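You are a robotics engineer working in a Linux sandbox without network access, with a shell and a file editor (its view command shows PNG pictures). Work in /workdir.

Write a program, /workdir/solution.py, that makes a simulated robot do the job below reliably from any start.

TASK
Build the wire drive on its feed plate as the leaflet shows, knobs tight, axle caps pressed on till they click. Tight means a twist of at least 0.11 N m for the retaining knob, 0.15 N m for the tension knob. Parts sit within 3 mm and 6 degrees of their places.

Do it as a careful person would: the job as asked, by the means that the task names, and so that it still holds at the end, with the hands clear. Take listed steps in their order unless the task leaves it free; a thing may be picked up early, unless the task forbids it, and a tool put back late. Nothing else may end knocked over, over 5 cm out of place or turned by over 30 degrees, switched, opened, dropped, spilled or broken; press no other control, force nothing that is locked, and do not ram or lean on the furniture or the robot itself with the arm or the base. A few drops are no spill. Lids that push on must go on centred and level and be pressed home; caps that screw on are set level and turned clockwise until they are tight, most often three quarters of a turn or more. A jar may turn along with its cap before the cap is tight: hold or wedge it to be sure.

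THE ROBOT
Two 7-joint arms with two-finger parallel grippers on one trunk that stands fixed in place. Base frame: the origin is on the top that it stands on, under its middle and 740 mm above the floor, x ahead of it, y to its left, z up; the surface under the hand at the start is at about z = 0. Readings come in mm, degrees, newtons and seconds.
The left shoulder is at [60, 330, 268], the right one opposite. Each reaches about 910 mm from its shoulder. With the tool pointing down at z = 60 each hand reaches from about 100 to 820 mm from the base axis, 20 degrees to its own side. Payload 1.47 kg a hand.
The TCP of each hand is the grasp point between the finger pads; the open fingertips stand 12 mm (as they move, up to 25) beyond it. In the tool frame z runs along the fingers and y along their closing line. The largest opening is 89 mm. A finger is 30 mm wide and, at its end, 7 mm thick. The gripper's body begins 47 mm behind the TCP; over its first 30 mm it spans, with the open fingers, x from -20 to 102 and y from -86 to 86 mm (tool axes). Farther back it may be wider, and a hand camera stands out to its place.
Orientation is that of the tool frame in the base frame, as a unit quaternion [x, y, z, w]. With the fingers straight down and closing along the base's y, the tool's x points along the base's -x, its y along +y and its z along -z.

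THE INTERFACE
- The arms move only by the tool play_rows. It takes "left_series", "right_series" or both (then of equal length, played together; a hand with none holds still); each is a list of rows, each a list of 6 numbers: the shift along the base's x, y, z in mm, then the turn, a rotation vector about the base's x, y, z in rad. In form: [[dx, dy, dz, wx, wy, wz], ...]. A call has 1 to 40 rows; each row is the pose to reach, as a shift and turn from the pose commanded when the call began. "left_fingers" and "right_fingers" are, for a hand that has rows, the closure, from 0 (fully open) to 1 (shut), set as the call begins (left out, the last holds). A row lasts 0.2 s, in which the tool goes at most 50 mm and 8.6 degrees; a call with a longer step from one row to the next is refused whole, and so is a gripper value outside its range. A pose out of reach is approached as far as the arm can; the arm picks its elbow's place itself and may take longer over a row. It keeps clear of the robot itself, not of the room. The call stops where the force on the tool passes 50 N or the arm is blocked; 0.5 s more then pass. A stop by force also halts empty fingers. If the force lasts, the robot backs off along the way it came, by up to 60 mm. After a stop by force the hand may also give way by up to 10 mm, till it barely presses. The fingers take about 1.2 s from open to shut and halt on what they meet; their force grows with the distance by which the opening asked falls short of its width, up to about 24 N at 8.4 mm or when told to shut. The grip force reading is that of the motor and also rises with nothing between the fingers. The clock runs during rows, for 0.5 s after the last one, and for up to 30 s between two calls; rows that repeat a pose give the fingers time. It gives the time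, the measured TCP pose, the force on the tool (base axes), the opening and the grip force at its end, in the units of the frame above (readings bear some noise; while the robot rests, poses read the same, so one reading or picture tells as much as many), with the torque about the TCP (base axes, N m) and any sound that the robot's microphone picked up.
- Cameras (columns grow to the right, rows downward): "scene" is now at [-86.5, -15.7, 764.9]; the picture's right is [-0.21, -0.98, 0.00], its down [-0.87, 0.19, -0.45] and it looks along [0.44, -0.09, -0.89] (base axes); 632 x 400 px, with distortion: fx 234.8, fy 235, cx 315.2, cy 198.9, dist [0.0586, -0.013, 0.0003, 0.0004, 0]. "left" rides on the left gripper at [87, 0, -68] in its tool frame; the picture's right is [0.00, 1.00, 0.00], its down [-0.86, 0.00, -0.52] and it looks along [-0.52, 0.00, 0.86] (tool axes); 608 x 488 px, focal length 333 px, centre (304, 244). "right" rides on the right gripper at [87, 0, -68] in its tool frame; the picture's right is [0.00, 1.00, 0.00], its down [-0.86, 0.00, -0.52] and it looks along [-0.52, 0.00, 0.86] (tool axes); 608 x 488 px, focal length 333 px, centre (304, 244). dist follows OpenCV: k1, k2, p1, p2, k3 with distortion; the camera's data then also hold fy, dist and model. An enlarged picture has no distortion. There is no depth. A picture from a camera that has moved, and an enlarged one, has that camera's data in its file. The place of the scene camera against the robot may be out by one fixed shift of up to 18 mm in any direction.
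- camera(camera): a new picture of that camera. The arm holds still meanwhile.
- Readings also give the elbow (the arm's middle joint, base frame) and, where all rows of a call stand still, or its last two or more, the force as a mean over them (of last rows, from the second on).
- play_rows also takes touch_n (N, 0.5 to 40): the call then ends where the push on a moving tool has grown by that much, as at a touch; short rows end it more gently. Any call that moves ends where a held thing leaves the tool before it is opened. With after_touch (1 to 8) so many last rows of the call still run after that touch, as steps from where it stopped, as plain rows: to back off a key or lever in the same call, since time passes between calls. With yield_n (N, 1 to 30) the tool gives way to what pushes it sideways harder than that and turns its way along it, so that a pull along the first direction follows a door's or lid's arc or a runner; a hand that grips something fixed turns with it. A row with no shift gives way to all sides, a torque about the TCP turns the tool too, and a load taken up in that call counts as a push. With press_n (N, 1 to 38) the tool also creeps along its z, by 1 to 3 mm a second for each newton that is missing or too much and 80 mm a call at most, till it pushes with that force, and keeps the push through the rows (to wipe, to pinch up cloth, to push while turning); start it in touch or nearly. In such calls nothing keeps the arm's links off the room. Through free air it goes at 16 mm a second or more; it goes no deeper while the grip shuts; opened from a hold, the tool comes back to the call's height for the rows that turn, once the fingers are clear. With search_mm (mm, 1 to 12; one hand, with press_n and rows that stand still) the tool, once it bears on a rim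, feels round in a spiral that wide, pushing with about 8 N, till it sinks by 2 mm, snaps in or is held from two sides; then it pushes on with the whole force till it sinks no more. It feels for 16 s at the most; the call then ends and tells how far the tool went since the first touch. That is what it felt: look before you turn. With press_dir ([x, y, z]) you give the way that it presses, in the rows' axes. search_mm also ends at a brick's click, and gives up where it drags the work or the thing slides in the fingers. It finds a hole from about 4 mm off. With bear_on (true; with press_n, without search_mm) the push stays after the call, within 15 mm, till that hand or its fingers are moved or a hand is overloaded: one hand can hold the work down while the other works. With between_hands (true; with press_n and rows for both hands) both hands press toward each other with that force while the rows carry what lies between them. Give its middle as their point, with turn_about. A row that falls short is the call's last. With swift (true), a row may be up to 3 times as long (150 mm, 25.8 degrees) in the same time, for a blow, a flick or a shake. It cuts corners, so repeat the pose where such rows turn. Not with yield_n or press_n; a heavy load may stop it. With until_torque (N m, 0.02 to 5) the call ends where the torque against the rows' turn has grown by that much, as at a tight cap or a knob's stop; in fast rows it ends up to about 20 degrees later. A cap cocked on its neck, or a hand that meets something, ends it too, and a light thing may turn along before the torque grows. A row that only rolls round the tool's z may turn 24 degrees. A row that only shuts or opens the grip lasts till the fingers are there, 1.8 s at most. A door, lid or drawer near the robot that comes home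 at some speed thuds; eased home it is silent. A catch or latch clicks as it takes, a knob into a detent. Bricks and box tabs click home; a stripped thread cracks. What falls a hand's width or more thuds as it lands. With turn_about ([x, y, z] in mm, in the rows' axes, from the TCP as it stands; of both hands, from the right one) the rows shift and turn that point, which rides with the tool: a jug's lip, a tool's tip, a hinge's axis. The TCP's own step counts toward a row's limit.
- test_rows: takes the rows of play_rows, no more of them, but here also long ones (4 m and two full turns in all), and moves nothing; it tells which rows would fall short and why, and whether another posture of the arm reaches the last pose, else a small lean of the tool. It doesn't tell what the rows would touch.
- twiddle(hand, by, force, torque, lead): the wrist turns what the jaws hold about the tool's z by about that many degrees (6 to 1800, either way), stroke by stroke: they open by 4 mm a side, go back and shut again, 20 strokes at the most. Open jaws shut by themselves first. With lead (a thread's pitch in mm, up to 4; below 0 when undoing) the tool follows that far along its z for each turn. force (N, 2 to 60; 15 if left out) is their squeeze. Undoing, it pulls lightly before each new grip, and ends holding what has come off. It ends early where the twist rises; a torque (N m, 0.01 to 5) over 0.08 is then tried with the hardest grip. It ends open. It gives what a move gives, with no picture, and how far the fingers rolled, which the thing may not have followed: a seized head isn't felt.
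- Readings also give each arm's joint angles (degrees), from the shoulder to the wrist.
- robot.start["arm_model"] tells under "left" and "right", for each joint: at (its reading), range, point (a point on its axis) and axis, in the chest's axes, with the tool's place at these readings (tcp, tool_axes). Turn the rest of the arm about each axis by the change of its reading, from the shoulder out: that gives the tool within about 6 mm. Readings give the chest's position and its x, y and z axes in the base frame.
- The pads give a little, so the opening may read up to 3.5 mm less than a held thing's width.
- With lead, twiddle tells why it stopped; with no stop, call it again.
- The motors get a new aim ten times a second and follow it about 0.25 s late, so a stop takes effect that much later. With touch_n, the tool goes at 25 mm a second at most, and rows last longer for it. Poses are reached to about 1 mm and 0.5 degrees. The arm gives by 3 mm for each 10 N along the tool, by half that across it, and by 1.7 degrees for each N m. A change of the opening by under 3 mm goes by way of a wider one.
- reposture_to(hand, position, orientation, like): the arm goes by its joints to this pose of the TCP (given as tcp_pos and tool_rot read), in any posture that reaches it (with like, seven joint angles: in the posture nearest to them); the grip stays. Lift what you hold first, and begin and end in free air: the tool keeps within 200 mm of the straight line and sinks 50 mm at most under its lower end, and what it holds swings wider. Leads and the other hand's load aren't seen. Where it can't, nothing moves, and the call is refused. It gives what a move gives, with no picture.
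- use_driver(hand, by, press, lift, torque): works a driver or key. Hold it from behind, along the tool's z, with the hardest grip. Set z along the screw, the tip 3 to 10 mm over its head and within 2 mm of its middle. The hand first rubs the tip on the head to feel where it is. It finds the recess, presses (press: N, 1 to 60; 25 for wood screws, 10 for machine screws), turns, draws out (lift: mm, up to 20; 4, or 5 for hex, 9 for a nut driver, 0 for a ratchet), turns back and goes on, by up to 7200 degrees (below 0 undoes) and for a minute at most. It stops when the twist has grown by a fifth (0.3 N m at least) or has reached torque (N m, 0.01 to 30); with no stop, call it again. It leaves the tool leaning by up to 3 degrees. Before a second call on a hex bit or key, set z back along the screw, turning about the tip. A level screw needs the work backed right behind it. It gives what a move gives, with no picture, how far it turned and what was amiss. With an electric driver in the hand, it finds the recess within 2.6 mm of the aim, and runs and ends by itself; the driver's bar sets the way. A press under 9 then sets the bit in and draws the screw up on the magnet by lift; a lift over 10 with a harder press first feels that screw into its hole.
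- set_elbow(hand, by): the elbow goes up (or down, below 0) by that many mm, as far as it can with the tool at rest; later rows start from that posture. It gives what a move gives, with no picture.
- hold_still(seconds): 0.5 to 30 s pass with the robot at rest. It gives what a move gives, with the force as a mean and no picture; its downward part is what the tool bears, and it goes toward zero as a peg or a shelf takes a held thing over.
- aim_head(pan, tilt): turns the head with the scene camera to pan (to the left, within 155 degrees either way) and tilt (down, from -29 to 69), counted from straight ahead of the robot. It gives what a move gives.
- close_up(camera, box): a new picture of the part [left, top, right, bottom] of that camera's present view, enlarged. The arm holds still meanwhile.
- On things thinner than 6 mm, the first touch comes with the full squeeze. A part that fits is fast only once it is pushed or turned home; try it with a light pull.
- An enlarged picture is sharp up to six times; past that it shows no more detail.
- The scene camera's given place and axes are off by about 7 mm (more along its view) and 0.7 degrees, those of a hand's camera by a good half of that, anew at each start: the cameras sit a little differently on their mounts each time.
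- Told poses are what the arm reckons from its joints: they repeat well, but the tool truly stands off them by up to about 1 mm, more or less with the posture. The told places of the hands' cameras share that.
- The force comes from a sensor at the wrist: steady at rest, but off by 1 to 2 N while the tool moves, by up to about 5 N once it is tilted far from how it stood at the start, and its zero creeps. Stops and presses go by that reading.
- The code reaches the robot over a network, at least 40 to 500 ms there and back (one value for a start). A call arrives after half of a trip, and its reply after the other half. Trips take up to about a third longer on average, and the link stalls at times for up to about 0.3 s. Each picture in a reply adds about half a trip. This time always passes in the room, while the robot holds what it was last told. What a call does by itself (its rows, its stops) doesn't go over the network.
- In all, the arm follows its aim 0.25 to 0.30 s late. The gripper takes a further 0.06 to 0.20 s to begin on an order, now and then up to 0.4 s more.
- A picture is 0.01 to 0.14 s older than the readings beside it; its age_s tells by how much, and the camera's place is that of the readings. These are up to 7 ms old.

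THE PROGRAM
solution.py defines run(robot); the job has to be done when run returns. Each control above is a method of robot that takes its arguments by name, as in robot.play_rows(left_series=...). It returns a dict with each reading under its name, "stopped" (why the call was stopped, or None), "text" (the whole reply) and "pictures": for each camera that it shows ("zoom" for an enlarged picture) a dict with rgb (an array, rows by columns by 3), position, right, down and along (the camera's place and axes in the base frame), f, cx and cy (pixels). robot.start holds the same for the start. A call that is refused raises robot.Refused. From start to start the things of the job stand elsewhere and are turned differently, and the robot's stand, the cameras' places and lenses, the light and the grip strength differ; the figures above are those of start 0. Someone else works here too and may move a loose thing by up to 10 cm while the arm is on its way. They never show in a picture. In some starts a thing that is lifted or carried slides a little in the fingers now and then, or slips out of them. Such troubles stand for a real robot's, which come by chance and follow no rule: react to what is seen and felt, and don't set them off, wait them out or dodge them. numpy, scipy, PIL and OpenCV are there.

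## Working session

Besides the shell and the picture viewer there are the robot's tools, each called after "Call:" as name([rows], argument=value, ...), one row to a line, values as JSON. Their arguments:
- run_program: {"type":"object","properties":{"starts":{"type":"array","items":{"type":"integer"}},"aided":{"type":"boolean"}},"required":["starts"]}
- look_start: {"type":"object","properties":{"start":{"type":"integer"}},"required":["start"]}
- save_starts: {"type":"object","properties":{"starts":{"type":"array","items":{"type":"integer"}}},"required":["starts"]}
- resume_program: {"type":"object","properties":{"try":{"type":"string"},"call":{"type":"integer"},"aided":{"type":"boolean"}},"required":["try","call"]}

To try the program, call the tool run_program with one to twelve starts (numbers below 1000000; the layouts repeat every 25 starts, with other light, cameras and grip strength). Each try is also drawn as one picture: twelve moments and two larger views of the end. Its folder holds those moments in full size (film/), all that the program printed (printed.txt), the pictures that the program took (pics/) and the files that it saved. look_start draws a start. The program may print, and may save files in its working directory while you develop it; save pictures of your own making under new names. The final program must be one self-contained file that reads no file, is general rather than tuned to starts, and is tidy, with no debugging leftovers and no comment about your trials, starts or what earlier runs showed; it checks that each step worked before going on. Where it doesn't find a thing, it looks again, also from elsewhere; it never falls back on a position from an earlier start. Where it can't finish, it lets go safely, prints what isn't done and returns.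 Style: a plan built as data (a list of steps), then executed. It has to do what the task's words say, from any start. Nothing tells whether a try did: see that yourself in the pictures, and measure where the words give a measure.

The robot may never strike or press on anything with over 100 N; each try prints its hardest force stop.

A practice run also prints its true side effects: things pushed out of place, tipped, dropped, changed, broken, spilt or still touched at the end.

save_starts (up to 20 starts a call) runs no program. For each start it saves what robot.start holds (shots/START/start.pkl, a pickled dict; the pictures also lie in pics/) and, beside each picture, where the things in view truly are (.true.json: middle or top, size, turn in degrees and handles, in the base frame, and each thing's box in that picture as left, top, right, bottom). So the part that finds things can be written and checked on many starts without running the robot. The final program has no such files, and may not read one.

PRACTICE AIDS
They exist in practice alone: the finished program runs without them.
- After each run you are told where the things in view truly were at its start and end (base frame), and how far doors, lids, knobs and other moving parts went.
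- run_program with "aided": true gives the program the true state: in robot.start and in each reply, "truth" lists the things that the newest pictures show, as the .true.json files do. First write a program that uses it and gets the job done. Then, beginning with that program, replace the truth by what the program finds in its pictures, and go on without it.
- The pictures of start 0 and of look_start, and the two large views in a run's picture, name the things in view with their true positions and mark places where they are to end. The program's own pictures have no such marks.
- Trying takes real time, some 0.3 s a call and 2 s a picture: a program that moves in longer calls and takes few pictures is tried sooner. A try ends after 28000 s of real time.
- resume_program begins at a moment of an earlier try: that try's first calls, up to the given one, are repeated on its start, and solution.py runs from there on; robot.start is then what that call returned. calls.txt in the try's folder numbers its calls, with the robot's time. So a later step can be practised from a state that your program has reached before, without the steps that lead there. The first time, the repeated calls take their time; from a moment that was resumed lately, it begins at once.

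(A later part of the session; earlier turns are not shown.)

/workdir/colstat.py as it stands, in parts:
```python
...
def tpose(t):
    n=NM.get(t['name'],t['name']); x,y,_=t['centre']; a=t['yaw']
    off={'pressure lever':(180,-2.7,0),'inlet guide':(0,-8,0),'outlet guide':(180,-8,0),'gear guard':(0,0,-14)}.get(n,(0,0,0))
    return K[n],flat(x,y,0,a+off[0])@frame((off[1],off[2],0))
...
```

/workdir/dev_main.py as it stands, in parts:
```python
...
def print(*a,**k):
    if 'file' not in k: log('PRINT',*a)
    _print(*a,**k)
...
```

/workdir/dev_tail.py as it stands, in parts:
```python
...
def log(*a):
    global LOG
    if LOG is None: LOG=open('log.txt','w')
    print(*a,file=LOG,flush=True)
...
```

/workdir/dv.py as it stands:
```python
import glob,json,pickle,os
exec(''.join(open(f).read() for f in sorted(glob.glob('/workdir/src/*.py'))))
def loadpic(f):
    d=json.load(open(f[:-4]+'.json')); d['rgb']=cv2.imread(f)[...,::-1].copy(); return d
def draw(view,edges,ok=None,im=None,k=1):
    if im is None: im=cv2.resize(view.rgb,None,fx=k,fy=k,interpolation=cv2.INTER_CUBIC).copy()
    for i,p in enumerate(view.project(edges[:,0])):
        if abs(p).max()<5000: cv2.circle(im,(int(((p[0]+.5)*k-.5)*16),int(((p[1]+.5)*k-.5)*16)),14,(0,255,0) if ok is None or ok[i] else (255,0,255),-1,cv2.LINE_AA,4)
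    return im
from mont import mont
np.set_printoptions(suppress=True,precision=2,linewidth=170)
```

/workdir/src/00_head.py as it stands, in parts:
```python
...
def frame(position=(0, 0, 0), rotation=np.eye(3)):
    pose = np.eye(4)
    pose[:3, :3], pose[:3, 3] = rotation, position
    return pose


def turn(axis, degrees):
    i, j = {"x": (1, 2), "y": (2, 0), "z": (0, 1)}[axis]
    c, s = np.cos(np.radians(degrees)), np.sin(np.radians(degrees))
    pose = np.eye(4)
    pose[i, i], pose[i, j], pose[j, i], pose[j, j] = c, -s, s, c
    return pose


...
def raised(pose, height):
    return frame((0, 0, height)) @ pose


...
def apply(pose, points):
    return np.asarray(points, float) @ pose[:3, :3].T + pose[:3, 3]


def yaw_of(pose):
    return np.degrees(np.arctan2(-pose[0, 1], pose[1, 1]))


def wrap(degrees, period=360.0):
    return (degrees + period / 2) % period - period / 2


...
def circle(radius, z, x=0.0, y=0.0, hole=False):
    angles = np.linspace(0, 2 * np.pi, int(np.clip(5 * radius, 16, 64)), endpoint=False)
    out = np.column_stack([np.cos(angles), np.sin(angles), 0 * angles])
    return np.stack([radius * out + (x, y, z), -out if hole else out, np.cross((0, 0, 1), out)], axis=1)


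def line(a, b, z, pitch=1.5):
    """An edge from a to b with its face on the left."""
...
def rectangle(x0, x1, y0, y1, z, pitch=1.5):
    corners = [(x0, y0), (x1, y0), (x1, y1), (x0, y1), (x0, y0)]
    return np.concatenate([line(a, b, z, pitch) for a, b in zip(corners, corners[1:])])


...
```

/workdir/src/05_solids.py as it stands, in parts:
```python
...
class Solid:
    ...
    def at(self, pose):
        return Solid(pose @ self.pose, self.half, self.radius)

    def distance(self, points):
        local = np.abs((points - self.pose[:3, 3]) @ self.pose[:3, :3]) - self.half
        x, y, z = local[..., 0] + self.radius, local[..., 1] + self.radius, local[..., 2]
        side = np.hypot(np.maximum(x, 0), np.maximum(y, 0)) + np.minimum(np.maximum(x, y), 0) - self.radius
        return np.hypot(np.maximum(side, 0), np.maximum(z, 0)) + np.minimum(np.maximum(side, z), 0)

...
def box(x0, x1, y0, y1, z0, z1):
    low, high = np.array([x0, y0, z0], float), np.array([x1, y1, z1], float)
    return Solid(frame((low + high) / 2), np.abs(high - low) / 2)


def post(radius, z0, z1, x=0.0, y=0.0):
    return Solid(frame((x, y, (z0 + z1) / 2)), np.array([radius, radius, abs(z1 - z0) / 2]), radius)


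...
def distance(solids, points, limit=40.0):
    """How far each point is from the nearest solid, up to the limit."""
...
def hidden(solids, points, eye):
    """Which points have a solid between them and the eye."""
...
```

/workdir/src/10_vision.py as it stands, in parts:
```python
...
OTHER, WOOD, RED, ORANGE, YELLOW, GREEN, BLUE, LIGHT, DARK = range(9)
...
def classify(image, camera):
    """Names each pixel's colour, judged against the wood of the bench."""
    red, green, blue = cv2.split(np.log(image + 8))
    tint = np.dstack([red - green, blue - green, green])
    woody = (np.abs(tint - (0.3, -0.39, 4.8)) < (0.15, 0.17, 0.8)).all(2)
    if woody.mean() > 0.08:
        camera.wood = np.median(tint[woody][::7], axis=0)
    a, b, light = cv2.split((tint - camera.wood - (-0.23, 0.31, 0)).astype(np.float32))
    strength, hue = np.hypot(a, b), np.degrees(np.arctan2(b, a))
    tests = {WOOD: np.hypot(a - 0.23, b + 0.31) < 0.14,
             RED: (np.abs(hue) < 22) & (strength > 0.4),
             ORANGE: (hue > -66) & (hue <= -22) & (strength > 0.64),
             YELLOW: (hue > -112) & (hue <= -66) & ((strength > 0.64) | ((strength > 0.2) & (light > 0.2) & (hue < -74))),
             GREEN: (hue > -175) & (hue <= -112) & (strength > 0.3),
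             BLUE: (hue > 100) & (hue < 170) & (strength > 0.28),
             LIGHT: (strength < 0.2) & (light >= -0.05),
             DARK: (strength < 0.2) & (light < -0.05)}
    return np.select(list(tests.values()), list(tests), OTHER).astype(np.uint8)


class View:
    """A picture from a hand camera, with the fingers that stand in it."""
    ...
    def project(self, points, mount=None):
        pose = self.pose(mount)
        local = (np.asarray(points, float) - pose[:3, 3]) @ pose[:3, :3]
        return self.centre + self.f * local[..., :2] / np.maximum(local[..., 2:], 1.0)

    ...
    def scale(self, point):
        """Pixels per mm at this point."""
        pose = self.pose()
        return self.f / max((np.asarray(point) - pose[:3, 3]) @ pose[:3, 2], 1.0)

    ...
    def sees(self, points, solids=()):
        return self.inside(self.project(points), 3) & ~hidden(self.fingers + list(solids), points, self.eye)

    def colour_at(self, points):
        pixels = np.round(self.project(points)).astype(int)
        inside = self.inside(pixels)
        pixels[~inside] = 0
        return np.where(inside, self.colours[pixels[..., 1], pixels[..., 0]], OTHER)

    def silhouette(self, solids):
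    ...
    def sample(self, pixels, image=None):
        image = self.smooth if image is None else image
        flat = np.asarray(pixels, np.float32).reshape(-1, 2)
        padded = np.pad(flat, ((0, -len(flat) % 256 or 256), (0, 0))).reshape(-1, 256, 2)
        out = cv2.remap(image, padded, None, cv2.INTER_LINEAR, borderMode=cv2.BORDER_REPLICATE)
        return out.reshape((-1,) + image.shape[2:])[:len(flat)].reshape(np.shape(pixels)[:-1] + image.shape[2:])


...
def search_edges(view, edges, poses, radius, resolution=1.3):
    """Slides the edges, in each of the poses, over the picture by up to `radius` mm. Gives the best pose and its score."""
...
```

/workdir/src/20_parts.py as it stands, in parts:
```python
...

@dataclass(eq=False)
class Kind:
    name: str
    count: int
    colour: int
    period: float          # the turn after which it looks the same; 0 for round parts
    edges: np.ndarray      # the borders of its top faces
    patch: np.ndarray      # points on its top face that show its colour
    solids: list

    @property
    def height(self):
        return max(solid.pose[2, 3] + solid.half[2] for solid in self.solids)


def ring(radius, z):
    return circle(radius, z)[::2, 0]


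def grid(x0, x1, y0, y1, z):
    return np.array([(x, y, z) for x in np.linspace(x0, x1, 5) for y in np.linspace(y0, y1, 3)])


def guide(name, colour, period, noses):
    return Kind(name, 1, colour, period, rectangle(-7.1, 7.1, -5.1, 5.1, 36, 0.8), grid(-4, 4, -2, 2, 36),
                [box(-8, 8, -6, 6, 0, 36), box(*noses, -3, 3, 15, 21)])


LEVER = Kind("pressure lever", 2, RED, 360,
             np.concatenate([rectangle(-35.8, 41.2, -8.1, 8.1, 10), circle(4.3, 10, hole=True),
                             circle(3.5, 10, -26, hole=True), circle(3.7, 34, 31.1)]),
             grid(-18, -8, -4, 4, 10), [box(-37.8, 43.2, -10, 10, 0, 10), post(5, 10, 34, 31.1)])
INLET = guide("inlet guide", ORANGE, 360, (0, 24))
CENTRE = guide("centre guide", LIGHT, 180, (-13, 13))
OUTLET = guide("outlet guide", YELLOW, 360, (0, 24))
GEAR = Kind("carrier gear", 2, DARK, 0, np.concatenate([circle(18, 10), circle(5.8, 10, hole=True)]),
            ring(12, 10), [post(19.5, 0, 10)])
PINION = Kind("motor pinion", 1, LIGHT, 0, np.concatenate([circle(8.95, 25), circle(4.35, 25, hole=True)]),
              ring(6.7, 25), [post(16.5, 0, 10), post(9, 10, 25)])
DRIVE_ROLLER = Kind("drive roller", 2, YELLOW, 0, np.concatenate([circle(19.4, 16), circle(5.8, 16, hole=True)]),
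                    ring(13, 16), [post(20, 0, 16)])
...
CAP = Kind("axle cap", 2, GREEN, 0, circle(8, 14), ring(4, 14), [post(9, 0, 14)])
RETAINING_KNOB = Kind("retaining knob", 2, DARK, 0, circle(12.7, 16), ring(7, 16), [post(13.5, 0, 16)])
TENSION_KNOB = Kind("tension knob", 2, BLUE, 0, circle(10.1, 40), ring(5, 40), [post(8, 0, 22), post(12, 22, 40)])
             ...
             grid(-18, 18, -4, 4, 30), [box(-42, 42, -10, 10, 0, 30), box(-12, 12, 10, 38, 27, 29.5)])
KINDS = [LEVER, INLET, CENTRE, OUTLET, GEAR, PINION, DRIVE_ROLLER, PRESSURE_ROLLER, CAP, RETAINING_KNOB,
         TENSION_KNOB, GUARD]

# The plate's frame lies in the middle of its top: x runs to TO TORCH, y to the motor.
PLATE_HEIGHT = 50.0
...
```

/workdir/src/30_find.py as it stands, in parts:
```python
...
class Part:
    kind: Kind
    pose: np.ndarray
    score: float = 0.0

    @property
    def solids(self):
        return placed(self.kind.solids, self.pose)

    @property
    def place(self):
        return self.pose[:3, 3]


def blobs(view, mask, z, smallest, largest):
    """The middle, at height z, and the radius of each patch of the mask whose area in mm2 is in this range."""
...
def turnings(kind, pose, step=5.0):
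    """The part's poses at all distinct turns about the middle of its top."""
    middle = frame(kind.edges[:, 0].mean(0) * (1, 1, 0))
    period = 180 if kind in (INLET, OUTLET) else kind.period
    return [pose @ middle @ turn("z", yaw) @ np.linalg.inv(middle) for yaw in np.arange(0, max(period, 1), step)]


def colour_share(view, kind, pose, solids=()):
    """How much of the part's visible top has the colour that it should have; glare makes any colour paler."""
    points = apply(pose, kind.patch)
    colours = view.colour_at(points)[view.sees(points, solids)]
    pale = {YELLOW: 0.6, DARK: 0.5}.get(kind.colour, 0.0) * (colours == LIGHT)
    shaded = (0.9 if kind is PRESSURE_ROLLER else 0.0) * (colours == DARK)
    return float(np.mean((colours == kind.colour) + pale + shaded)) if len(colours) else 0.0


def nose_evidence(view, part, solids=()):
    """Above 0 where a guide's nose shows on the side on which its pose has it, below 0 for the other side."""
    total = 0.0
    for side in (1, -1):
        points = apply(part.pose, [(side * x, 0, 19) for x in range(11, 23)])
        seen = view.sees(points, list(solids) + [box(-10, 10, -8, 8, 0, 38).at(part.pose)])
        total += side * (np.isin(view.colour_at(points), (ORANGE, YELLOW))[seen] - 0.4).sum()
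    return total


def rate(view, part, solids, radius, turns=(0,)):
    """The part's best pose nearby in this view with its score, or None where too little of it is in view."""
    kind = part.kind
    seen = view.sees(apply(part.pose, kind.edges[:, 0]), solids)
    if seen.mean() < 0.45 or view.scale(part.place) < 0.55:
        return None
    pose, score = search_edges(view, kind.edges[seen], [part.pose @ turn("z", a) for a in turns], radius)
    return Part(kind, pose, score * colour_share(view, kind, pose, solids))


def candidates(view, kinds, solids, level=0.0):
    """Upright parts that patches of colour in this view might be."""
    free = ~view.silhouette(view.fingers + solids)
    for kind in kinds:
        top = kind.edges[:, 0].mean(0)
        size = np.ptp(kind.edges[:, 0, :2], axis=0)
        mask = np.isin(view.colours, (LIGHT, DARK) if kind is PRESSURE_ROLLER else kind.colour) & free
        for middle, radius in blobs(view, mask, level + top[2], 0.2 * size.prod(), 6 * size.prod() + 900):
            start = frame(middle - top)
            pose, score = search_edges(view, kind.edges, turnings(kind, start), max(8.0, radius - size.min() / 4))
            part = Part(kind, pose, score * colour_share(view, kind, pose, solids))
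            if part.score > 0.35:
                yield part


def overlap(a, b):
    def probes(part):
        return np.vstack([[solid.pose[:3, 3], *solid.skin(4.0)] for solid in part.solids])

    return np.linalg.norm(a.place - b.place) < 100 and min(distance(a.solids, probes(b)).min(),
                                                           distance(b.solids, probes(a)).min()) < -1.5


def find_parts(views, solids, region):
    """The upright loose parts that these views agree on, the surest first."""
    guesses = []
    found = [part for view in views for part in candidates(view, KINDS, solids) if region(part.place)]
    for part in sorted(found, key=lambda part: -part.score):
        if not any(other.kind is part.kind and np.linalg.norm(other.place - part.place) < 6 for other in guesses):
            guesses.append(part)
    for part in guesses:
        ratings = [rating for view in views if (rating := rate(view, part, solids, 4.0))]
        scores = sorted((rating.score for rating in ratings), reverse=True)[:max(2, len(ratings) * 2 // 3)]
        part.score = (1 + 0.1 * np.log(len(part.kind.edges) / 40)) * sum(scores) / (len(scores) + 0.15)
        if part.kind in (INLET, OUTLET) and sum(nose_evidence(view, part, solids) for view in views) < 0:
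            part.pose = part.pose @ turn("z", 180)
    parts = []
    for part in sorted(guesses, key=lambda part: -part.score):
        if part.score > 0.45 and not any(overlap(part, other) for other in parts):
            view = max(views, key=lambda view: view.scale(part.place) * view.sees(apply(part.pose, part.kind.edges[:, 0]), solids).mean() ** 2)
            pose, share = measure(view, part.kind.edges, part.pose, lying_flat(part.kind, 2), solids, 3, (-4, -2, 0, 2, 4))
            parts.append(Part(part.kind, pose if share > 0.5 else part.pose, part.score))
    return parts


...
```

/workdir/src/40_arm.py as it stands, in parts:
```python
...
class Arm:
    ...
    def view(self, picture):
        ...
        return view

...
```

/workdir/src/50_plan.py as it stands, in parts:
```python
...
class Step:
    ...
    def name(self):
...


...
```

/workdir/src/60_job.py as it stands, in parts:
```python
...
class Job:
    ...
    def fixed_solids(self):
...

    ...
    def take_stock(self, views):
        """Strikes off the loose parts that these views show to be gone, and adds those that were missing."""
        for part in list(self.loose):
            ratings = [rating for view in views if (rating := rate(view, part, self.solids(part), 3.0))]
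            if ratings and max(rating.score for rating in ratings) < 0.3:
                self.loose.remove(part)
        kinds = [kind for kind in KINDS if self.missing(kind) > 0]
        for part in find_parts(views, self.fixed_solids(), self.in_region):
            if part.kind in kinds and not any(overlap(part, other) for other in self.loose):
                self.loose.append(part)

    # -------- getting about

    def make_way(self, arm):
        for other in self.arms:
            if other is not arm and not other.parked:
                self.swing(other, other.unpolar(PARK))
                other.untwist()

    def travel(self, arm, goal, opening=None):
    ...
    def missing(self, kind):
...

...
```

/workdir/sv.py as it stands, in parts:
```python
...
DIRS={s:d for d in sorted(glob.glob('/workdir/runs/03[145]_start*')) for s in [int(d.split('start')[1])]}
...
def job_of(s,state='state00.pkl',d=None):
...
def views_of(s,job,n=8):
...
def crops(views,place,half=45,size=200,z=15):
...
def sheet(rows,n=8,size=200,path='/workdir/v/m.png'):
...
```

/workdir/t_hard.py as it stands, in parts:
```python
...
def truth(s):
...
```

View /workdir/v/m.png

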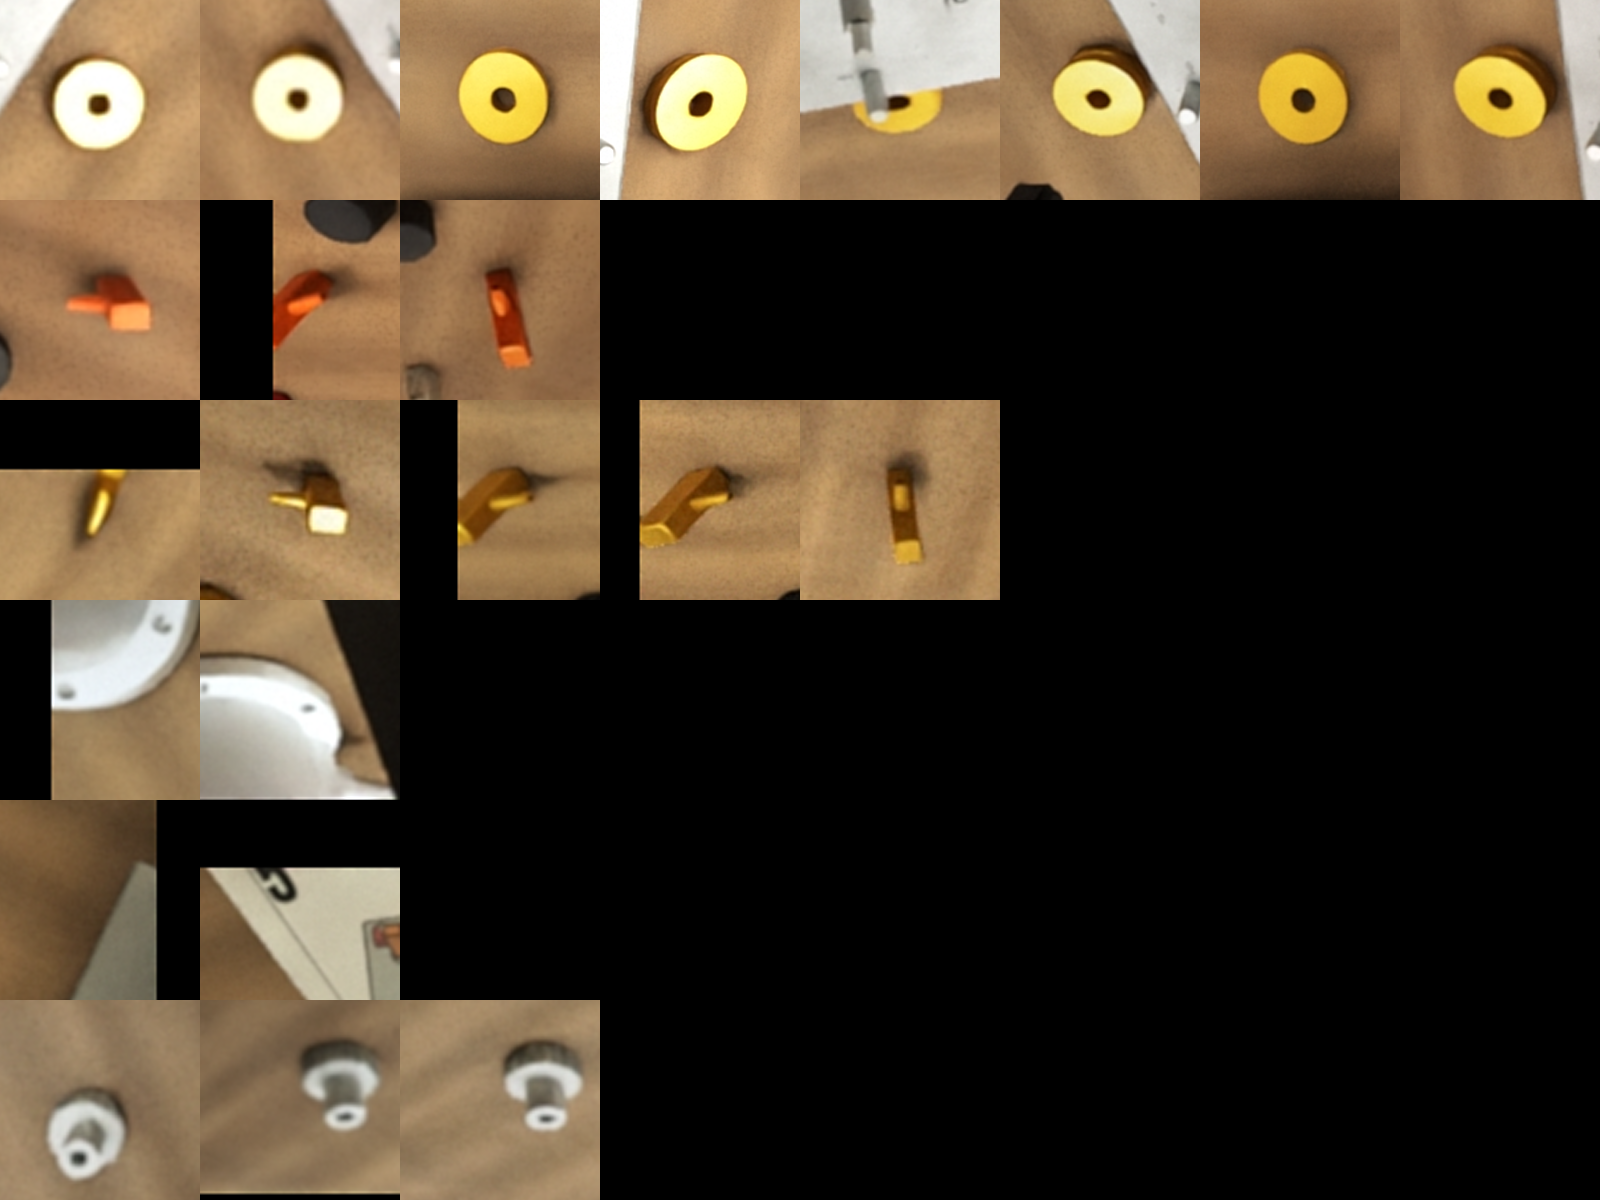

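```bash
cd /workdir; cat > t_col.py <<'EOF'
from sv import *
NAMES='OTHER WOOD RED ORANGE YELLOW GREEN BLUE LIGHT DARK'.split()
def true_parts(s,job):
    T=[Part(*tpose(t)) for t in truth(s) if t['name'] not in('leaflet','marked cross tube')]
    T+=[p for p in job.loose if p.kind in (CAP,TENSION_KNOB,RETAINING_KNOB,LEVER,PINION) and not any(np.linalg.norm(p.place-q.place)<15 for q in T)]
    return T
def tint(v,pts):
    c=np.log(v.sample(v.project(pts))+8); t=np.stack([c[:,0]-c[:,1],c[:,2]-c[:,1],c[:,1]],1)-v.wood-(-.23,.31,0); return t,v.sample(v.project(pts)).max(1)
if __name__=='__main__':
  rows=[]
  for s in sorted(DIRS):
    job=job_of(s); T=true_parts(s,job); fx=job.fixed_solids()
    fs=[f for f in sorted(glob.glob(DIRS[s]+'/pics/*.png')) if '/000_' not in f and 'zoom' not in f][:16]
    for f in fs:
        v=View(loadpic(f),job.arms['right' in f].camera); v.wood=v.camera.wood.copy()
        for p in T:
            others=fx+[x for q in T if q is not p for x in q.solids]
            k=p.kind
            seen=v.sees(apply(p.pose,k.edges[:,0]),others)
            if seen.mean()<.9 or v.scale(p.place)<.55: continue
            pose,sc=search_edges(v,k.edges,[p.pose],4)
            top=apply(pose,k.patch); body=apply(pose,[(0,0,z) for z in np.linspace(3,k.height*.6,8)])
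            body=body[v.sees(body,others)&~hidden([box(-8,8,-6,6,35.5,36.5).at(pose)],body,v.eye)] if k in(INLET,CENTRE,OUTLET) else body[:0]
            rows.append((k.name,s,sc,v.colour_at(top),v.colour_at(body) if len(body) else [],tint(v,top),tint(v,body) if len(body) else None))
  pickle.dump(rows,open('v/col.pkl','wb'))
  for k in KINDS:
    r=[x for x in rows if x[0]==k.name]
    for j,w in((3,'top'),(4,'body')):
        c=np.concatenate([x[j] for x in r]).astype(int)
        if len(c): print(k.name,w,len(r),'edge',np.percentile([x[2] for x in r],[2,10,50]),{NAMES[i]:round(n/len(c),2) for i,n in enumerate(np.bincount(c,minlength=9).tolist()) if n/len(c)>.004})
  im=np.full((800,1600,3),255,np.uint8)
  col={'inlet guide':(0,100,255),'outlet guide':(0,190,190),'centre guide':(150,150,150),'pressure lever':(0,0,200),'drive roller':(0,150,0),'gear guard':(200,0,200),'tension knob':(255,0,0),'axle cap':(0,255,0)}
  for x in rows:
    for j,ox in((5,400),(6,1150)):
        if x[j] is not None and x[0] in col:
            t=np.median(x[j][0],0); cv2.circle(im,(int(ox+t[0]*250),int(250-t[1]*250)),3,col[x[0]],-1 if np.median(x[j][1])<245 else 1)
  for ox in(400,1150):
    for r in(.2,.39,.64): cv2.circle(im,(ox,250),int(r*250),(0,0,0),1)
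    for a in(22,-22,-66,-112,-175,100,170): cv2.line(im,(ox,250),(int(ox+400*np.cos(np.radians(a))),int(250-400*np.sin(np.radians(a)))),(0,0,0),1)
  cv2.imwrite('v/m.png',im)
EOF
python3 t_col.py
```

```text
pressure lever top 166 edge [0.57 0.62 0.75] {'RED': 1.0}
inlet guide top 99 edge [0.63 0.7  0.8 ] {'OTHER': 0.04, 'WOOD': 0.02, 'ORANGE': 0.94}
inlet guide body 99 edge [0.63 0.7  0.8 ] {'ORANGE': 1.0}
centre guide top 103 edge [0.77 0.81 0.87] {'LIGHT': 1.0}
centre guide body 103 edge [0.77 0.81 0.87] {'OTHER': 0.25, 'WOOD': 0.17, 'LIGHT': 0.47, 'DARK': 0.11}
outlet guide top 109 edge [0.53 0.66 0.85] {'YELLOW': 0.92, 'LIGHT': 0.08}
outlet guide body 109 edge [0.53 0.66 0.85] {'ORANGE': 0.24, 'YELLOW': 0.76}
carrier gear top 176 edge [0.53 0.61 0.74] {'LIGHT': 0.02, 'DARK': 0.98}
motor pinion top 103 edge [0.66 0.75 0.87] {'LIGHT': 1.0}
drive roller top 189 edge [0.73 0.85 0.96] {'YELLOW': 0.93, 'LIGHT': 0.07}
pressure roller top 179 edge [0.83 0.92 0.97] {'LIGHT': 0.99, 'DARK': 0.01}
axle cap top 182 edge [0.64 0.72 0.81] {'GREEN': 1.0}
retaining knob top 170 edge [0.58 0.68 0.77] {'LIGHT': 0.01, 'DARK': 0.99}
tension knob top 178 edge [0.66 0.77 0.88] {'BLUE': 1.0}
gear guard top 52 edge [0.7  0.78 0.87] {'YELLOW': 1.0}
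```

View /workdir/v/m.png

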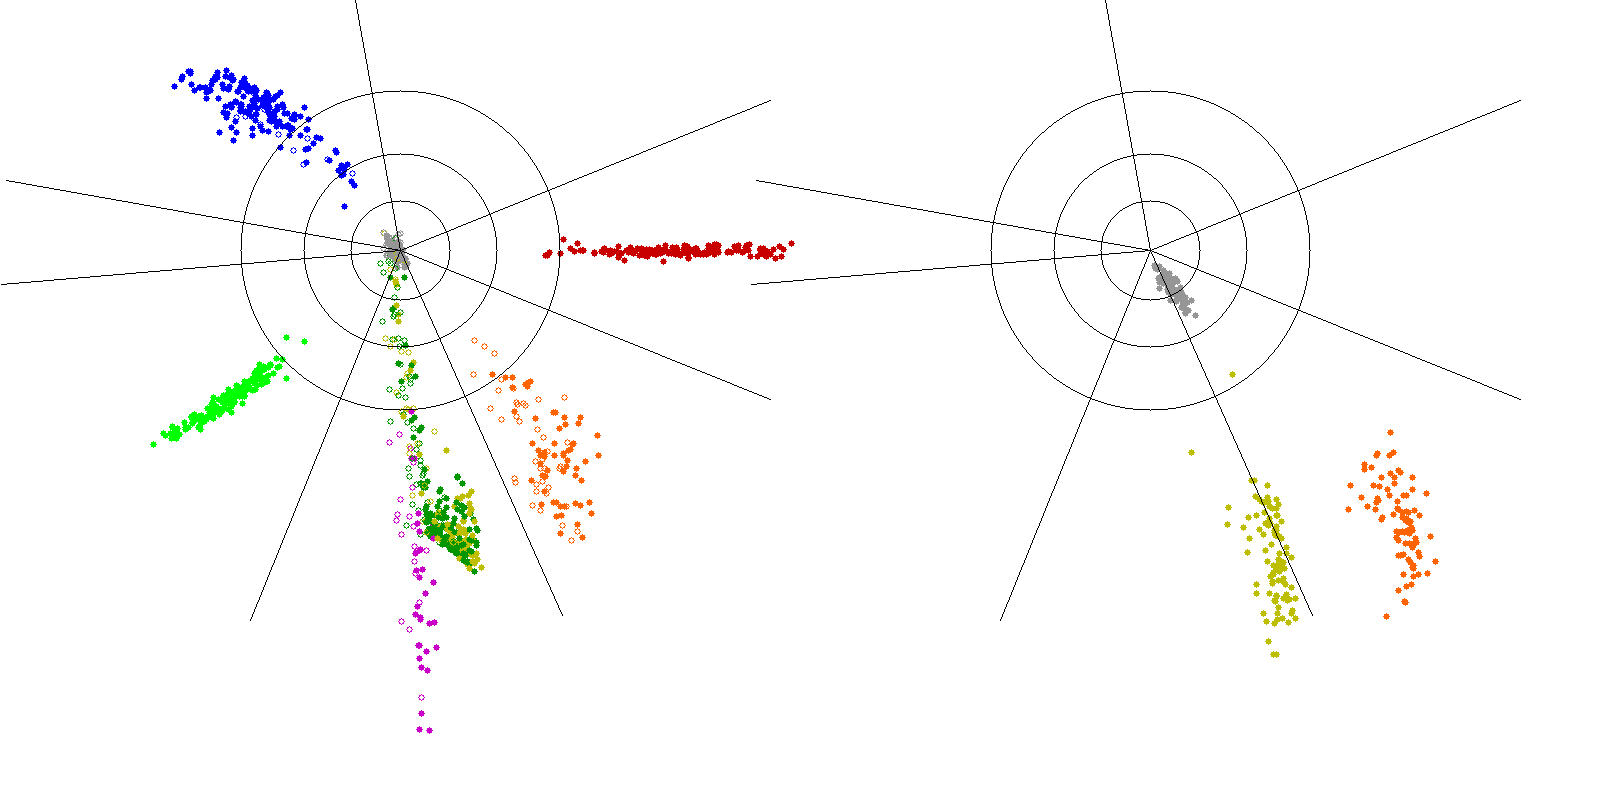

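```bash
cd /workdir; python3 - <<'EOF'
def sub(p,a,b,n=1):
    p='/workdir/src/'+p; s=open(p).read()
    assert s.count(a)>=1,(p,a)
    assert n==0 or s.count(a)==n,(p,a,s.count(a))
    open(p,'w').write(s.replace(a,b))
def between(p,a,b,new):
    p='/workdir/src/'+p; s=open(p).read(); i=s.index(a); j=s.index(b,i) if b else len(s)
    open(p,'w').write(s[:i]+new+s[j:])
open('/workdir/ed.py','w').write('''def sub(p,a,b,n=1):
    p='/workdir/src/'+p; s=open(p).read()
    assert s.count(a)>=1,(p,a)
    assert n==0 or s.count(a)==n,(p,a,s.count(a))
    open(p,'w').write(s.replace(a,b))
def between(p,a,b,new):
    p='/workdir/src/'+p; s=open(p).read(); i=s.index(a); j=s.index(b,i) if b else len(s)
    open(p,'w').write(s[:i]+new+s[j:])
''')
sub('10_vision.py',"ORANGE: (hue > -66)","ORANGE: (hue > -61)")
sub('10_vision.py',"(hue <= -66) & ((strength","(hue <= -61) & ((strength")
between('20_parts.py','@dataclass(eq=False)\nclass Kind','KINDS = [','''@dataclass(eq=False)
class Kind:
    name: str
    count: int
    period: float          # the turn after which it looks the same; 0 for round parts
    edges: np.ndarray      # the borders of its top faces
    patches: list          # points, with a weight for each colour that may show there; glare makes a top paler
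    solids: list

    @property
    def height(self):
        return max(solid.pose[2, 3] + solid.half[2] for solid in self.solids)


def ring(radius, z):
    return circle(radius, z)[::2, 0]


def grid(x0, x1, y0, y1, z):
    return np.array([(x, y, z) for x in np.linspace(x0, x1, 5) for y in np.linspace(y0, y1, 3)])


def guide(name, period, noses, top, side):
    return Kind(name, 1, period, rectangle(-7.1, 7.1, -5.1, 5.1, 36, 0.8),
                [(grid(-4, 4, -2, 2, 36), top), (np.linspace((0, 0, 3), (0, 0, 18), 8), side)],
                [box(-8, 8, -6, 6, 0, 36), box(*noses, -3, 3, 15, 21)])


BLACK, BRASS = {DARK: 1, LIGHT: 0.5}, {YELLOW: 1, LIGHT: 0.85}
LEVER = Kind("pressure lever", 2, 360,
             np.concatenate([rectangle(-35.8, 41.2, -8.1, 8.1, 10), circle(4.3, 10, hole=True),
                             circle(3.5, 10, -26, hole=True), circle(3.7, 34, 31.1)]),
             [(grid(-18, -8, -4, 4, 10), {RED: 1})], [box(-37.8, 43.2, -10, 10, 0, 10), post(5, 10, 34, 31.1)])
INLET = guide("inlet guide", 360, (0, 24), {ORANGE: 1, YELLOW: 0.7, WOOD: 0.7, OTHER: 0.7}, {ORANGE: 1, RED: 0.5})
CENTRE = guide("centre guide", 180, (-13, 13), {LIGHT: 1}, {LIGHT: 1, DARK: 1, WOOD: 1, OTHER: 1})
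OUTLET = guide("outlet guide", 360, (0, 24), BRASS, {YELLOW: 1, LIGHT: 0.3, ORANGE: 0.3})
GEAR = Kind("carrier gear", 2, 0, np.concatenate([circle(18, 10), circle(5.8, 10, hole=True)]),
            [(ring(12, 10), BLACK)], [post(19.5, 0, 10)])
PINION = Kind("motor pinion", 1, 0, np.concatenate([circle(8.95, 25), circle(4.35, 25, hole=True)]),
              [(ring(6.7, 25), {LIGHT: 1})], [post(16.5, 0, 10), post(9, 10, 25)])
DRIVE_ROLLER = Kind("drive roller", 2, 0, np.concatenate([circle(19.4, 16), circle(5.8, 16, hole=True)]),
                    [(ring(11.5, 16), BRASS)], [post(20, 0, 16)])
PRESSURE_ROLLER = Kind("pressure roller", 2, 0,
                       np.concatenate([circle(19.4, 16), circle(13.9, 16, hole=True), circle(8, 16)]),
                       [(ring(16.7, 16), {LIGHT: 1, DARK: 0.9}), (ring(11, 16), BLACK)], [post(20, 0, 16)])
CAP = Kind("axle cap", 2, 0, circle(8, 14), [(ring(4, 14), {GREEN: 1})], [post(9, 0, 14)])
RETAINING_KNOB = Kind("retaining knob", 2, 0, circle(12.7, 16), [(ring(7, 16), BLACK)], [post(13.5, 0, 16)])
TENSION_KNOB = Kind("tension knob", 2, 0, circle(10.1, 40), [(ring(5, 40), {BLUE: 1, LIGHT: 0.3, OTHER: 0.3})],
                    [post(8, 0, 22), post(12, 22, 40)])
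GUARD = Kind("gear guard", 1, 360,
             np.concatenate([rectangle(-40, 40, -8, 8, 30), circle(4.3, 30, -30, hole=True),
                             circle(4.3, 30, 30, hole=True), line((12, 11), (12, 37.8), 29.5),
                             line((12, 37.8), (-12, 37.8), 29.5), line((-12, 37.8), (-12, 11), 29.5)]),
             [(grid(-18, 18, -4, 4, 30), {YELLOW: 1, LIGHT: 0.6})], [box(-42, 42, -10, 10, 0, 30), box(-12, 12, 10, 38, 27, 29.5)])
''')
between('30_find.py','def colour_share','def nose_evidence','''def colour_share(view, kind, pose, solids=()):
    """How well the colours that show on a part in this pose suit its kind."""
    share = 1.0
    for index, (points, weights) in enumerate(kind.patches):
        points = apply(pose, points)
        colours = view.colour_at(points)[view.sees(points, solids)]
        share *= np.mean([weights.get(colour, 0.0) for colour in colours]) if len(colours) else 0.8 * bool(index)
    return float(share)


def on_wood(view, part):
    """Whether bare bench shows round the part."""
    points = apply(part.pose, ring(np.abs(part.kind.edges[:, 0, :2]).max() + 14, 0))
    return (view.colour_at(points) == WOOD).mean() > 0.15


''')
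between('30_find.py','def candidates','def overlap','''def candidates(view, solids):
    """Upright parts that patches of colour in this view might be."""
    free = ~view.silhouette(view.fingers + solids)
    for kind in KINDS:
        top = kind.edges[:, 0].mean(0)
        size = np.ptp(kind.edges[:, 0, :2], axis=0)
        for colour in (colour for colour, weight in kind.patches[0][1].items() if weight > 0.8):
            for middle, radius in blobs(view, (view.colours == colour) & free, top[2], 0.2 * size.prod(), 6 * size.prod() + 900):
                pose, score = search_edges(view, kind.edges, turnings(kind, frame(middle - top)),
                                           max(8.0, radius - size.min() / 4))
                part = Part(kind, pose, score * colour_share(view, kind, pose, solids))
                if part.score > 0.35 and on_wood(view, part) and distance(solids, raised(pose, 5)[None, :3, 3])[0] > 4:
                    yield part


''')
sub('30_find.py','candidates(view, KINDS, solids)','candidates(view, solids)')
between('60_job.py','        kinds = [kind for kind in KINDS if self.missing','    # -------- getting about','''        for part in find_parts(views, self.fixed_solids(), self.in_region):
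            rivals = [other for other in self.loose if overlap(part, other)]
            if self.missing(part.kind) > 0 and all(other.kind is not part.kind and other.score < part.score for other in rivals):
                self.loose = [other for other in self.loose if other not in rivals] + [part]

''')
EOF
cat > t_survey.py <<'EOF'
from t_col import *
import time,sys
for s in sorted(DIRS):
    job=job_of(s); T=true_parts(s,job); views=views_of(s,job); t0=time.time()
    allp=find_parts(views,job.fixed_solids(),job.in_region)
    job.loose=[]; job.take_stock(views)
    bad=[]
    for t in T:
        m=[p for p in job.loose if p.kind is t.kind and np.linalg.norm(p.place-t.place)<7 and (not t.kind.period or abs(wrap(yaw_of(p.pose)-yaw_of(t.pose),t.kind.period))<12)]
        if not m: bad.append('MISS %s %s'%(t.kind.name,t.place[:2].round()))
    extra=[(p.kind.name,p.place[:2].round().tolist(),round(p.score,2)) for p in allp if not any(q.kind is p.kind and np.linalg.norm(q.place-p.place)<1 for q in job.loose)]
    print(s,len(job.loose),'min %.2f'%min(p.score for p in job.loose),bad,'extra',extra,'%.1fs'%((time.time()-t0)/2))
EOF
python3 t_survey.py
```

```text
1 18 min 0.62 ['MISS pressure roller [333. 603.]', 'MISS motor pinion [ 58. 528.]'] extra [('motor pinion', [54.0, 526.0], np.float64(0.7)), ('centre guide', [71.0, 542.0], np.float64(0.6))] 4.5s
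2 19 min 0.76 [] extra [] 4.4s
3 19 min 0.67 [] extra [] 4.3s
4 19 min 0.67 [] extra [] 5.4s
5 19 min 0.68 [] extra [] 4.7s
6 18 min 0.71 ['MISS pressure roller [149.  13.]', 'MISS motor pinion [407. 237.]'] extra [('motor pinion', [407.0, 236.0], np.float64(0.82))] 4.3s
7 19 min 0.66 [] extra [] 5.0s
8 19 min 0.75 [] extra [] 5.5s
9 19 min 0.77 ['MISS outlet guide [ 159. -146.]'] extra [] 5.0s
10 19 min 0.66 [] extra [] 5.6s
11 19 min 0.64 [] extra [] 4.5s
12 19 min 0.64 [] extra [] 5.2s
13 19 min 0.72 [] extra [] 3.8s
14 19 min 0.74 [] extra [] 4.4s
15 19 min 0.72 [] extra [] 4.4s
16 18 min 0.74 ['MISS pressure roller [165. -29.]', 'MISS motor pinion [331. 412.]'] extra [('motor pinion', [330.0, 412.0], np.float64(0.7))] 3.6s
17 19 min 0.77 [] extra [] 4.9s
18 19 min 0.67 [] extra [('centre guide', [741.0, 270.0], np.float64(0.51))] 4.4s
19 19 min 0.69 [] extra [] 4.6s
```

```bash
cd /workdir; cat > t_x.py <<'EOF'
from t_col import *
for s,places in ((1,[(333,603),(58,528)]),(6,[(149,13)]),(16,[(165,-29)]),(9,[(159,-146)])):
    job=job_of(s); views=views_of(s,job); fx=job.fixed_solids()
    for place in places:
        print(s,place,[(i,p.kind.name,p.place[:2].round().tolist(),round(yaw_of(p.pose)),round(p.score,2)) for i,v in enumerate(views) for p in candidates(v,fx) if np.linalg.norm(p.place[:2]-place)<30])
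        print('   ->',[(p.kind.name,p.place[:2].round().tolist(),round(yaw_of(p.pose)),round(p.score,2)) for p in find_parts(views,fx,job.in_region) if np.linalg.norm(p.place[:2]-place)<30])
print([(p.kind.name,p.place,yaw_of(p.pose)) for p in job.loose if p.kind is OUTLET],[yaw_of(t.pose) for t in true_parts(9,job) if t.kind is OUTLET])
sheet([crops(views_of(9,job,16),(159,-146))])
EOF
python3 t_x.py | sed 's/np.float64//g'
```

```text
1 (333, 603) [(0, 'motor pinion', [328.0, 604.0], 0, 0.96), (0, 'motor pinion', [328.0, 605.0], 0, 0.96), (0, 'pressure roller', [329.0, 601.0], 0, 0.97), (0, 'retaining knob', [330.0, 601.0], 0, 0.48), (1, 'motor pinion', [334.0, 601.0], 0, 0.96), (1, 'drive roller', [330.0, 603.0], 0, 0.57), (1, 'pressure roller', [330.0, 603.0], 0, 0.69)]
   -> [('motor pinion', [328.0, 605.0], 0, (0.9))]
1 (58, 528) [(0, 'centre guide', [71.0, 541.0], 115, 0.67), (0, 'motor pinion', [54.0, 526.0], 0, 0.76), (0, 'drive roller', [60.0, 530.0], 0, 0.47), (1, 'motor pinion', [72.0, 529.0], 0, 0.48), (1, 'drive roller', [63.0, 531.0], 0, 0.36)]
   -> [('motor pinion', [54.0, 526.0], 0, (0.7)), ('centre guide', [71.0, 542.0], 115, (0.6))]
6 (149, 13) [(3, 'motor pinion', [153.0, 11.0], 0, 0.94), (3, 'drive roller', [149.0, 13.0], 0, 0.8), (3, 'pressure roller', [149.0, 13.0], 0, 0.52), (7, 'motor pinion', [152.0, 15.0], 0, 0.96), (7, 'drive roller', [149.0, 13.0], 0, 0.81), (7, 'pressure roller', [149.0, 13.0], 0, 0.49)]
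   -> [('motor pinion', [152.0, 14.0], 2, (0.92))]
16 (165, -29) [(3, 'motor pinion', [168.0, -30.0], 0, 0.95), (3, 'pressure roller', [165.0, -29.0], 0, 0.78), (7, 'motor pinion', [168.0, -27.0], 0, 0.95), (7, 'drive roller', [165.0, -29.0], 0, 0.81), (7, 'pressure roller', [165.0, -29.0], 0, 0.48)]
   -> [('motor pinion', [168.0, -30.0], 0, (0.93))]
9 (159, -146) [(3, 'outlet guide', [157.0, -144.0], 30, 0.75), (3, 'outlet guide', [157.0, -144.0], 30, 0.73), (6, 'outlet guide', [158.0, -146.0], 35, 0.84), (7, 'outlet guide', [159.0, -145.0], 40, 0.85)]
   -> [('outlet guide', [157.0, -144.0], 36, (0.81))]
[('outlet guide', array([ 157.19, -144.19,    0.  ]), (35.83799456490082))] [(-146.00000000000003)]
```

View /workdir/v/m.png

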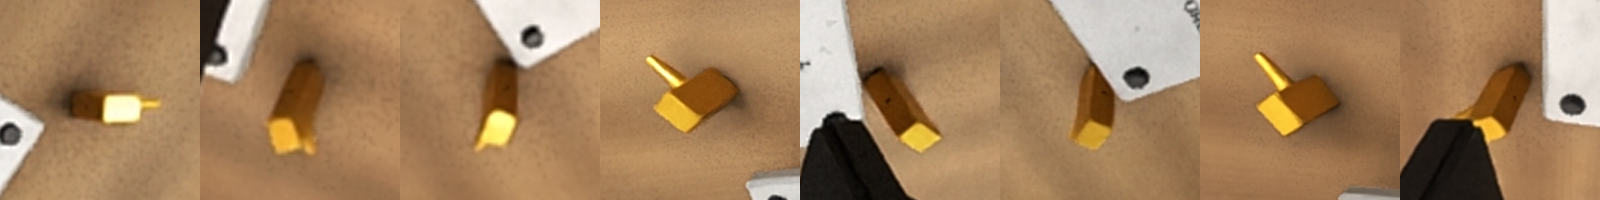

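```bash
cd /workdir; python3 - <<'EOF'
from ed import *
sub('20_parts.py',"{LIGHT: 1, DARK: 0.9}), (ring(11, 16), BLACK)]","{LIGHT: 1, DARK: 0.9})]")
between('30_find.py','def nose_evidence','def rate(','''def nose_evidence(view, part, solids):
    """Up to 1 where a guide's nose shows on the side on which its pose has it, down to -1 for the other side."""
    body = [box(-10, 10, -8, 8, -1, 37).at(part.pose)]
    bright = np.isin(view.colours, (ORANGE, YELLOW)) & ~view.silhouette(body)
    bright = cv2.dilate(bright.astype(np.uint8), np.ones(2 * [2 * int(2.5 * view.scale(part.place)) + 1]))
    shares = []
    for side in (1, -1):
        points = apply(part.pose, [(side * x, 0, 18) for x in range(12, 23)])
        points = points[view.sees(points, solids + body)]
        if len(points) < 4:
            return 0.0
        shares.append(view.sample(view.project(points), bright).mean())
    return shares[0] - shares[1]


def orient(part, views, solids):
    """Turns a guide's pose to the side on which these views, with those before them, show its nose."""
    for view in views if part.kind in NOSED else ():
        rating = rate(view, part, solids, 5.0)
        part.nose += nose_evidence(view, rating, solids) if rating and rating.score > 0.4 else 0.0
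    if part.nose < 0:
        part.pose, part.nose = part.pose @ turn("z", 180), -part.nose


''')
sub('30_find.py','''    score: float = 0.0

    @property
    def solids''','''    score: float = 0.0
    nose: float = 0.0      # the evidence that a guide points the way that its pose says

    @property
    def solids''')
sub('30_find.py','''        if part.kind in (INLET, OUTLET) and sum(nose_evidence(view, part, solids) for view in views) < 0:
            part.pose = part.pose @ turn("z", 180)
''','')
sub('30_find.py','period = 180 if kind in (INLET, OUTLET) else','period = 180 if kind in NOSED else')
sub('20_parts.py','''         TENSION_KNOB, GUARD]
''','''         TENSION_KNOB, GUARD]
NOSED = (INLET, OUTLET)    # their tops look the same either way round
''')
sub('60_job.py','''self.loose = [other for other in self.loose if other not in rivals] + [part]
''','''self.loose = [other for other in self.loose if other not in rivals] + [part]
        for part in self.loose:
            orient(part, views, self.solids(part))
''')
EOF
python3 t_survey.py | sed 's/np.float64//g'; cat > t_x.py <<'EOF'
from t_col import *
for s in sorted(DIRS):
    job=job_of(s); views=views_of(s,job,16); line=[]
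    for t in true_parts(s,job):
        if t.kind in NOSED:
            so=job.fixed_solids()+[x for p in job.loose if np.linalg.norm(p.place-t.place)>15 for x in p.solids]
            e=[round(float(nose_evidence(v,r,so)),1) if (r:=rate(v,t,so,5.)) and r.score>.4 else None for v in views]
            line.append('%s %s | %s'%(t.kind.name[:3],[x for x in e[:8] if x is not None],[x for x in e[8:] if x is not None]))
    print(s,*line,sep='   ')
EOF
python3 t_x.py
```

```text
1 19 min 0.62 [] extra [('centre guide', [71.0, 542.0], (0.6))] 4.5s
2 19 min 0.76 ['MISS outlet guide [346. -29.]'] extra [] 4.5s
3 19 min 0.67 [] extra [] 4.8s
4 19 min 0.67 [] extra [] 4.2s
5 19 min 0.68 [] extra [] 4.6s
6 19 min 0.71 [] extra [] 4.4s
7 19 min 0.66 [] extra [] 4.7s
8 19 min 0.75 [] extra [] 5.3s
9 19 min 0.77 [] extra [] 4.7s
10 19 min 0.66 [] extra [] 5.1s
11 19 min 0.64 [] extra [] 4.5s
12 19 min 0.64 [] extra [] 5.2s
13 19 min 0.72 ['MISS outlet guide [ 208. -140.]'] extra [] 4.6s
14 19 min 0.74 [] extra [] 4.1s
15 19 min 0.72 [] extra [] 4.6s
16 19 min 0.70 [] extra [] 3.5s
17 19 min 0.77 [] extra [] 4.6s
18 19 min 0.67 [] extra [('centre guide', [741.0, 270.0], (0.51))] 4.0s
19 19 min 0.69 [] extra [] 4.1s
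1   inl [1.0, 1.0] | [1.0, 1.0]   out [0.7, 0.0, 0.0] | [0.0, 1.0, 1.0, 1.0, 1.0, 1.0]
2   inl [1.0] | [0.0]   out [0.0, 0.0, 0.0, 0.0] | [0.0, 0.0]
3   inl [0.0, 1.0, 0.0, 1.0] | [0.0, 1.0, 1.0, 0.0, 1.0, 1.0]   out [0.7, 1.0, 1.0, 1.0] | [0.0, 0.0, 1.0, 0.0, 0.0]
4   inl [0.0, 0.0] | [0.0, 0.0, 1.0, 0.0, 0.0]
5   inl [1.0] | [0.0, 1.0]   out [1.0, 1.0, 1.0, 1.0] | [0.0, 0.0, 1.0, 1.0, 0.0, 0.0, 1.0, 0.6]
6   inl [0.0, 1.0, 1.0] | [1.0, 0.9]   out [1.0, 0.0, 1.0, 1.0] | [1.0, 1.0]
7   inl [0.9] | [0.0, 0.0, 0.0]   out [0.9, 1.0, 0.0, 1.0] | [0.0, 0.0, 0.0, 0.0, 0.0, 1.0, 1.0, 0.0]
8   inl [1.0, 0.9, 1.0, 0.0] | [0.0]   out [0.8, 0.0, 0.6] | [0.0]
9   inl [0.9, 0.0, 0.0, 1.0] | [0.0, 0.0, 0.0, 0.0, 0.0, 0.0, 1.0, 0.0]   out [0.0, 0.0, 0.0] | [1.0, 0.0, 0.0, 1.0, 0.0]
10   inl [1.0, 0.0, 1.0, 0.0] | [0.0, 0.0, 1.0, 0.0, 0.0]   out [0.0, 0.0] | [0.0]
11   inl [0.0, 1.0, 1.0, 1.0] | [1.0, 0.0, 1.0, 1.0, 1.0, 1.0]   out [0.0, 1.0, 1.0, 0.8] | [0.7, 0.0, 0.8, 0.0]
12   inl [0.0, 0.9] | [0.0]   out [0.0, 1.0, 0.0, 1.0, 0.0] | [0.0, 1.0, 0.0, 0.0, 0.0]
13   inl [0.0, 1.0, 0.0] | [1.0, 1.0, 0.0]   out [0.0, 0.0] | [1.0, 0.0, 1.0, 0.0, 0.0]
14   inl [1.0, 1.0] | []   out [0.0, 1.0] | [1.0, 1.0]
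15   inl [0.9, 0.0, 1.0, 1.0] | [1.0]   out [1.0, 1.0, 0.0] | [0.0]
16   inl [0.0, 1.0, 1.0, 1.0] | [0.0, 0.0, 0.0, 0.0]   out [1.0, 1.0, 1.0, 1.0] | [0.0, 0.0, 1.0, 0.0, 0.0]
17   inl [1.0, 0.0, 0.0, 1.0] | [1.0, 1.0, 1.0]   out [0.0, 0.0, 1.0] | [0.0]
18   inl [0.0, 1.0, 0.0, 1.0] | [0.0]   out [1.0] | [0.0, 0.0]
19   inl [1.0, 1.0, 1.0, 0.0] | [0.0]   out [0.0, 1.0, 0.0] | [0.0, 0.0, 1.0, 0.0]
```

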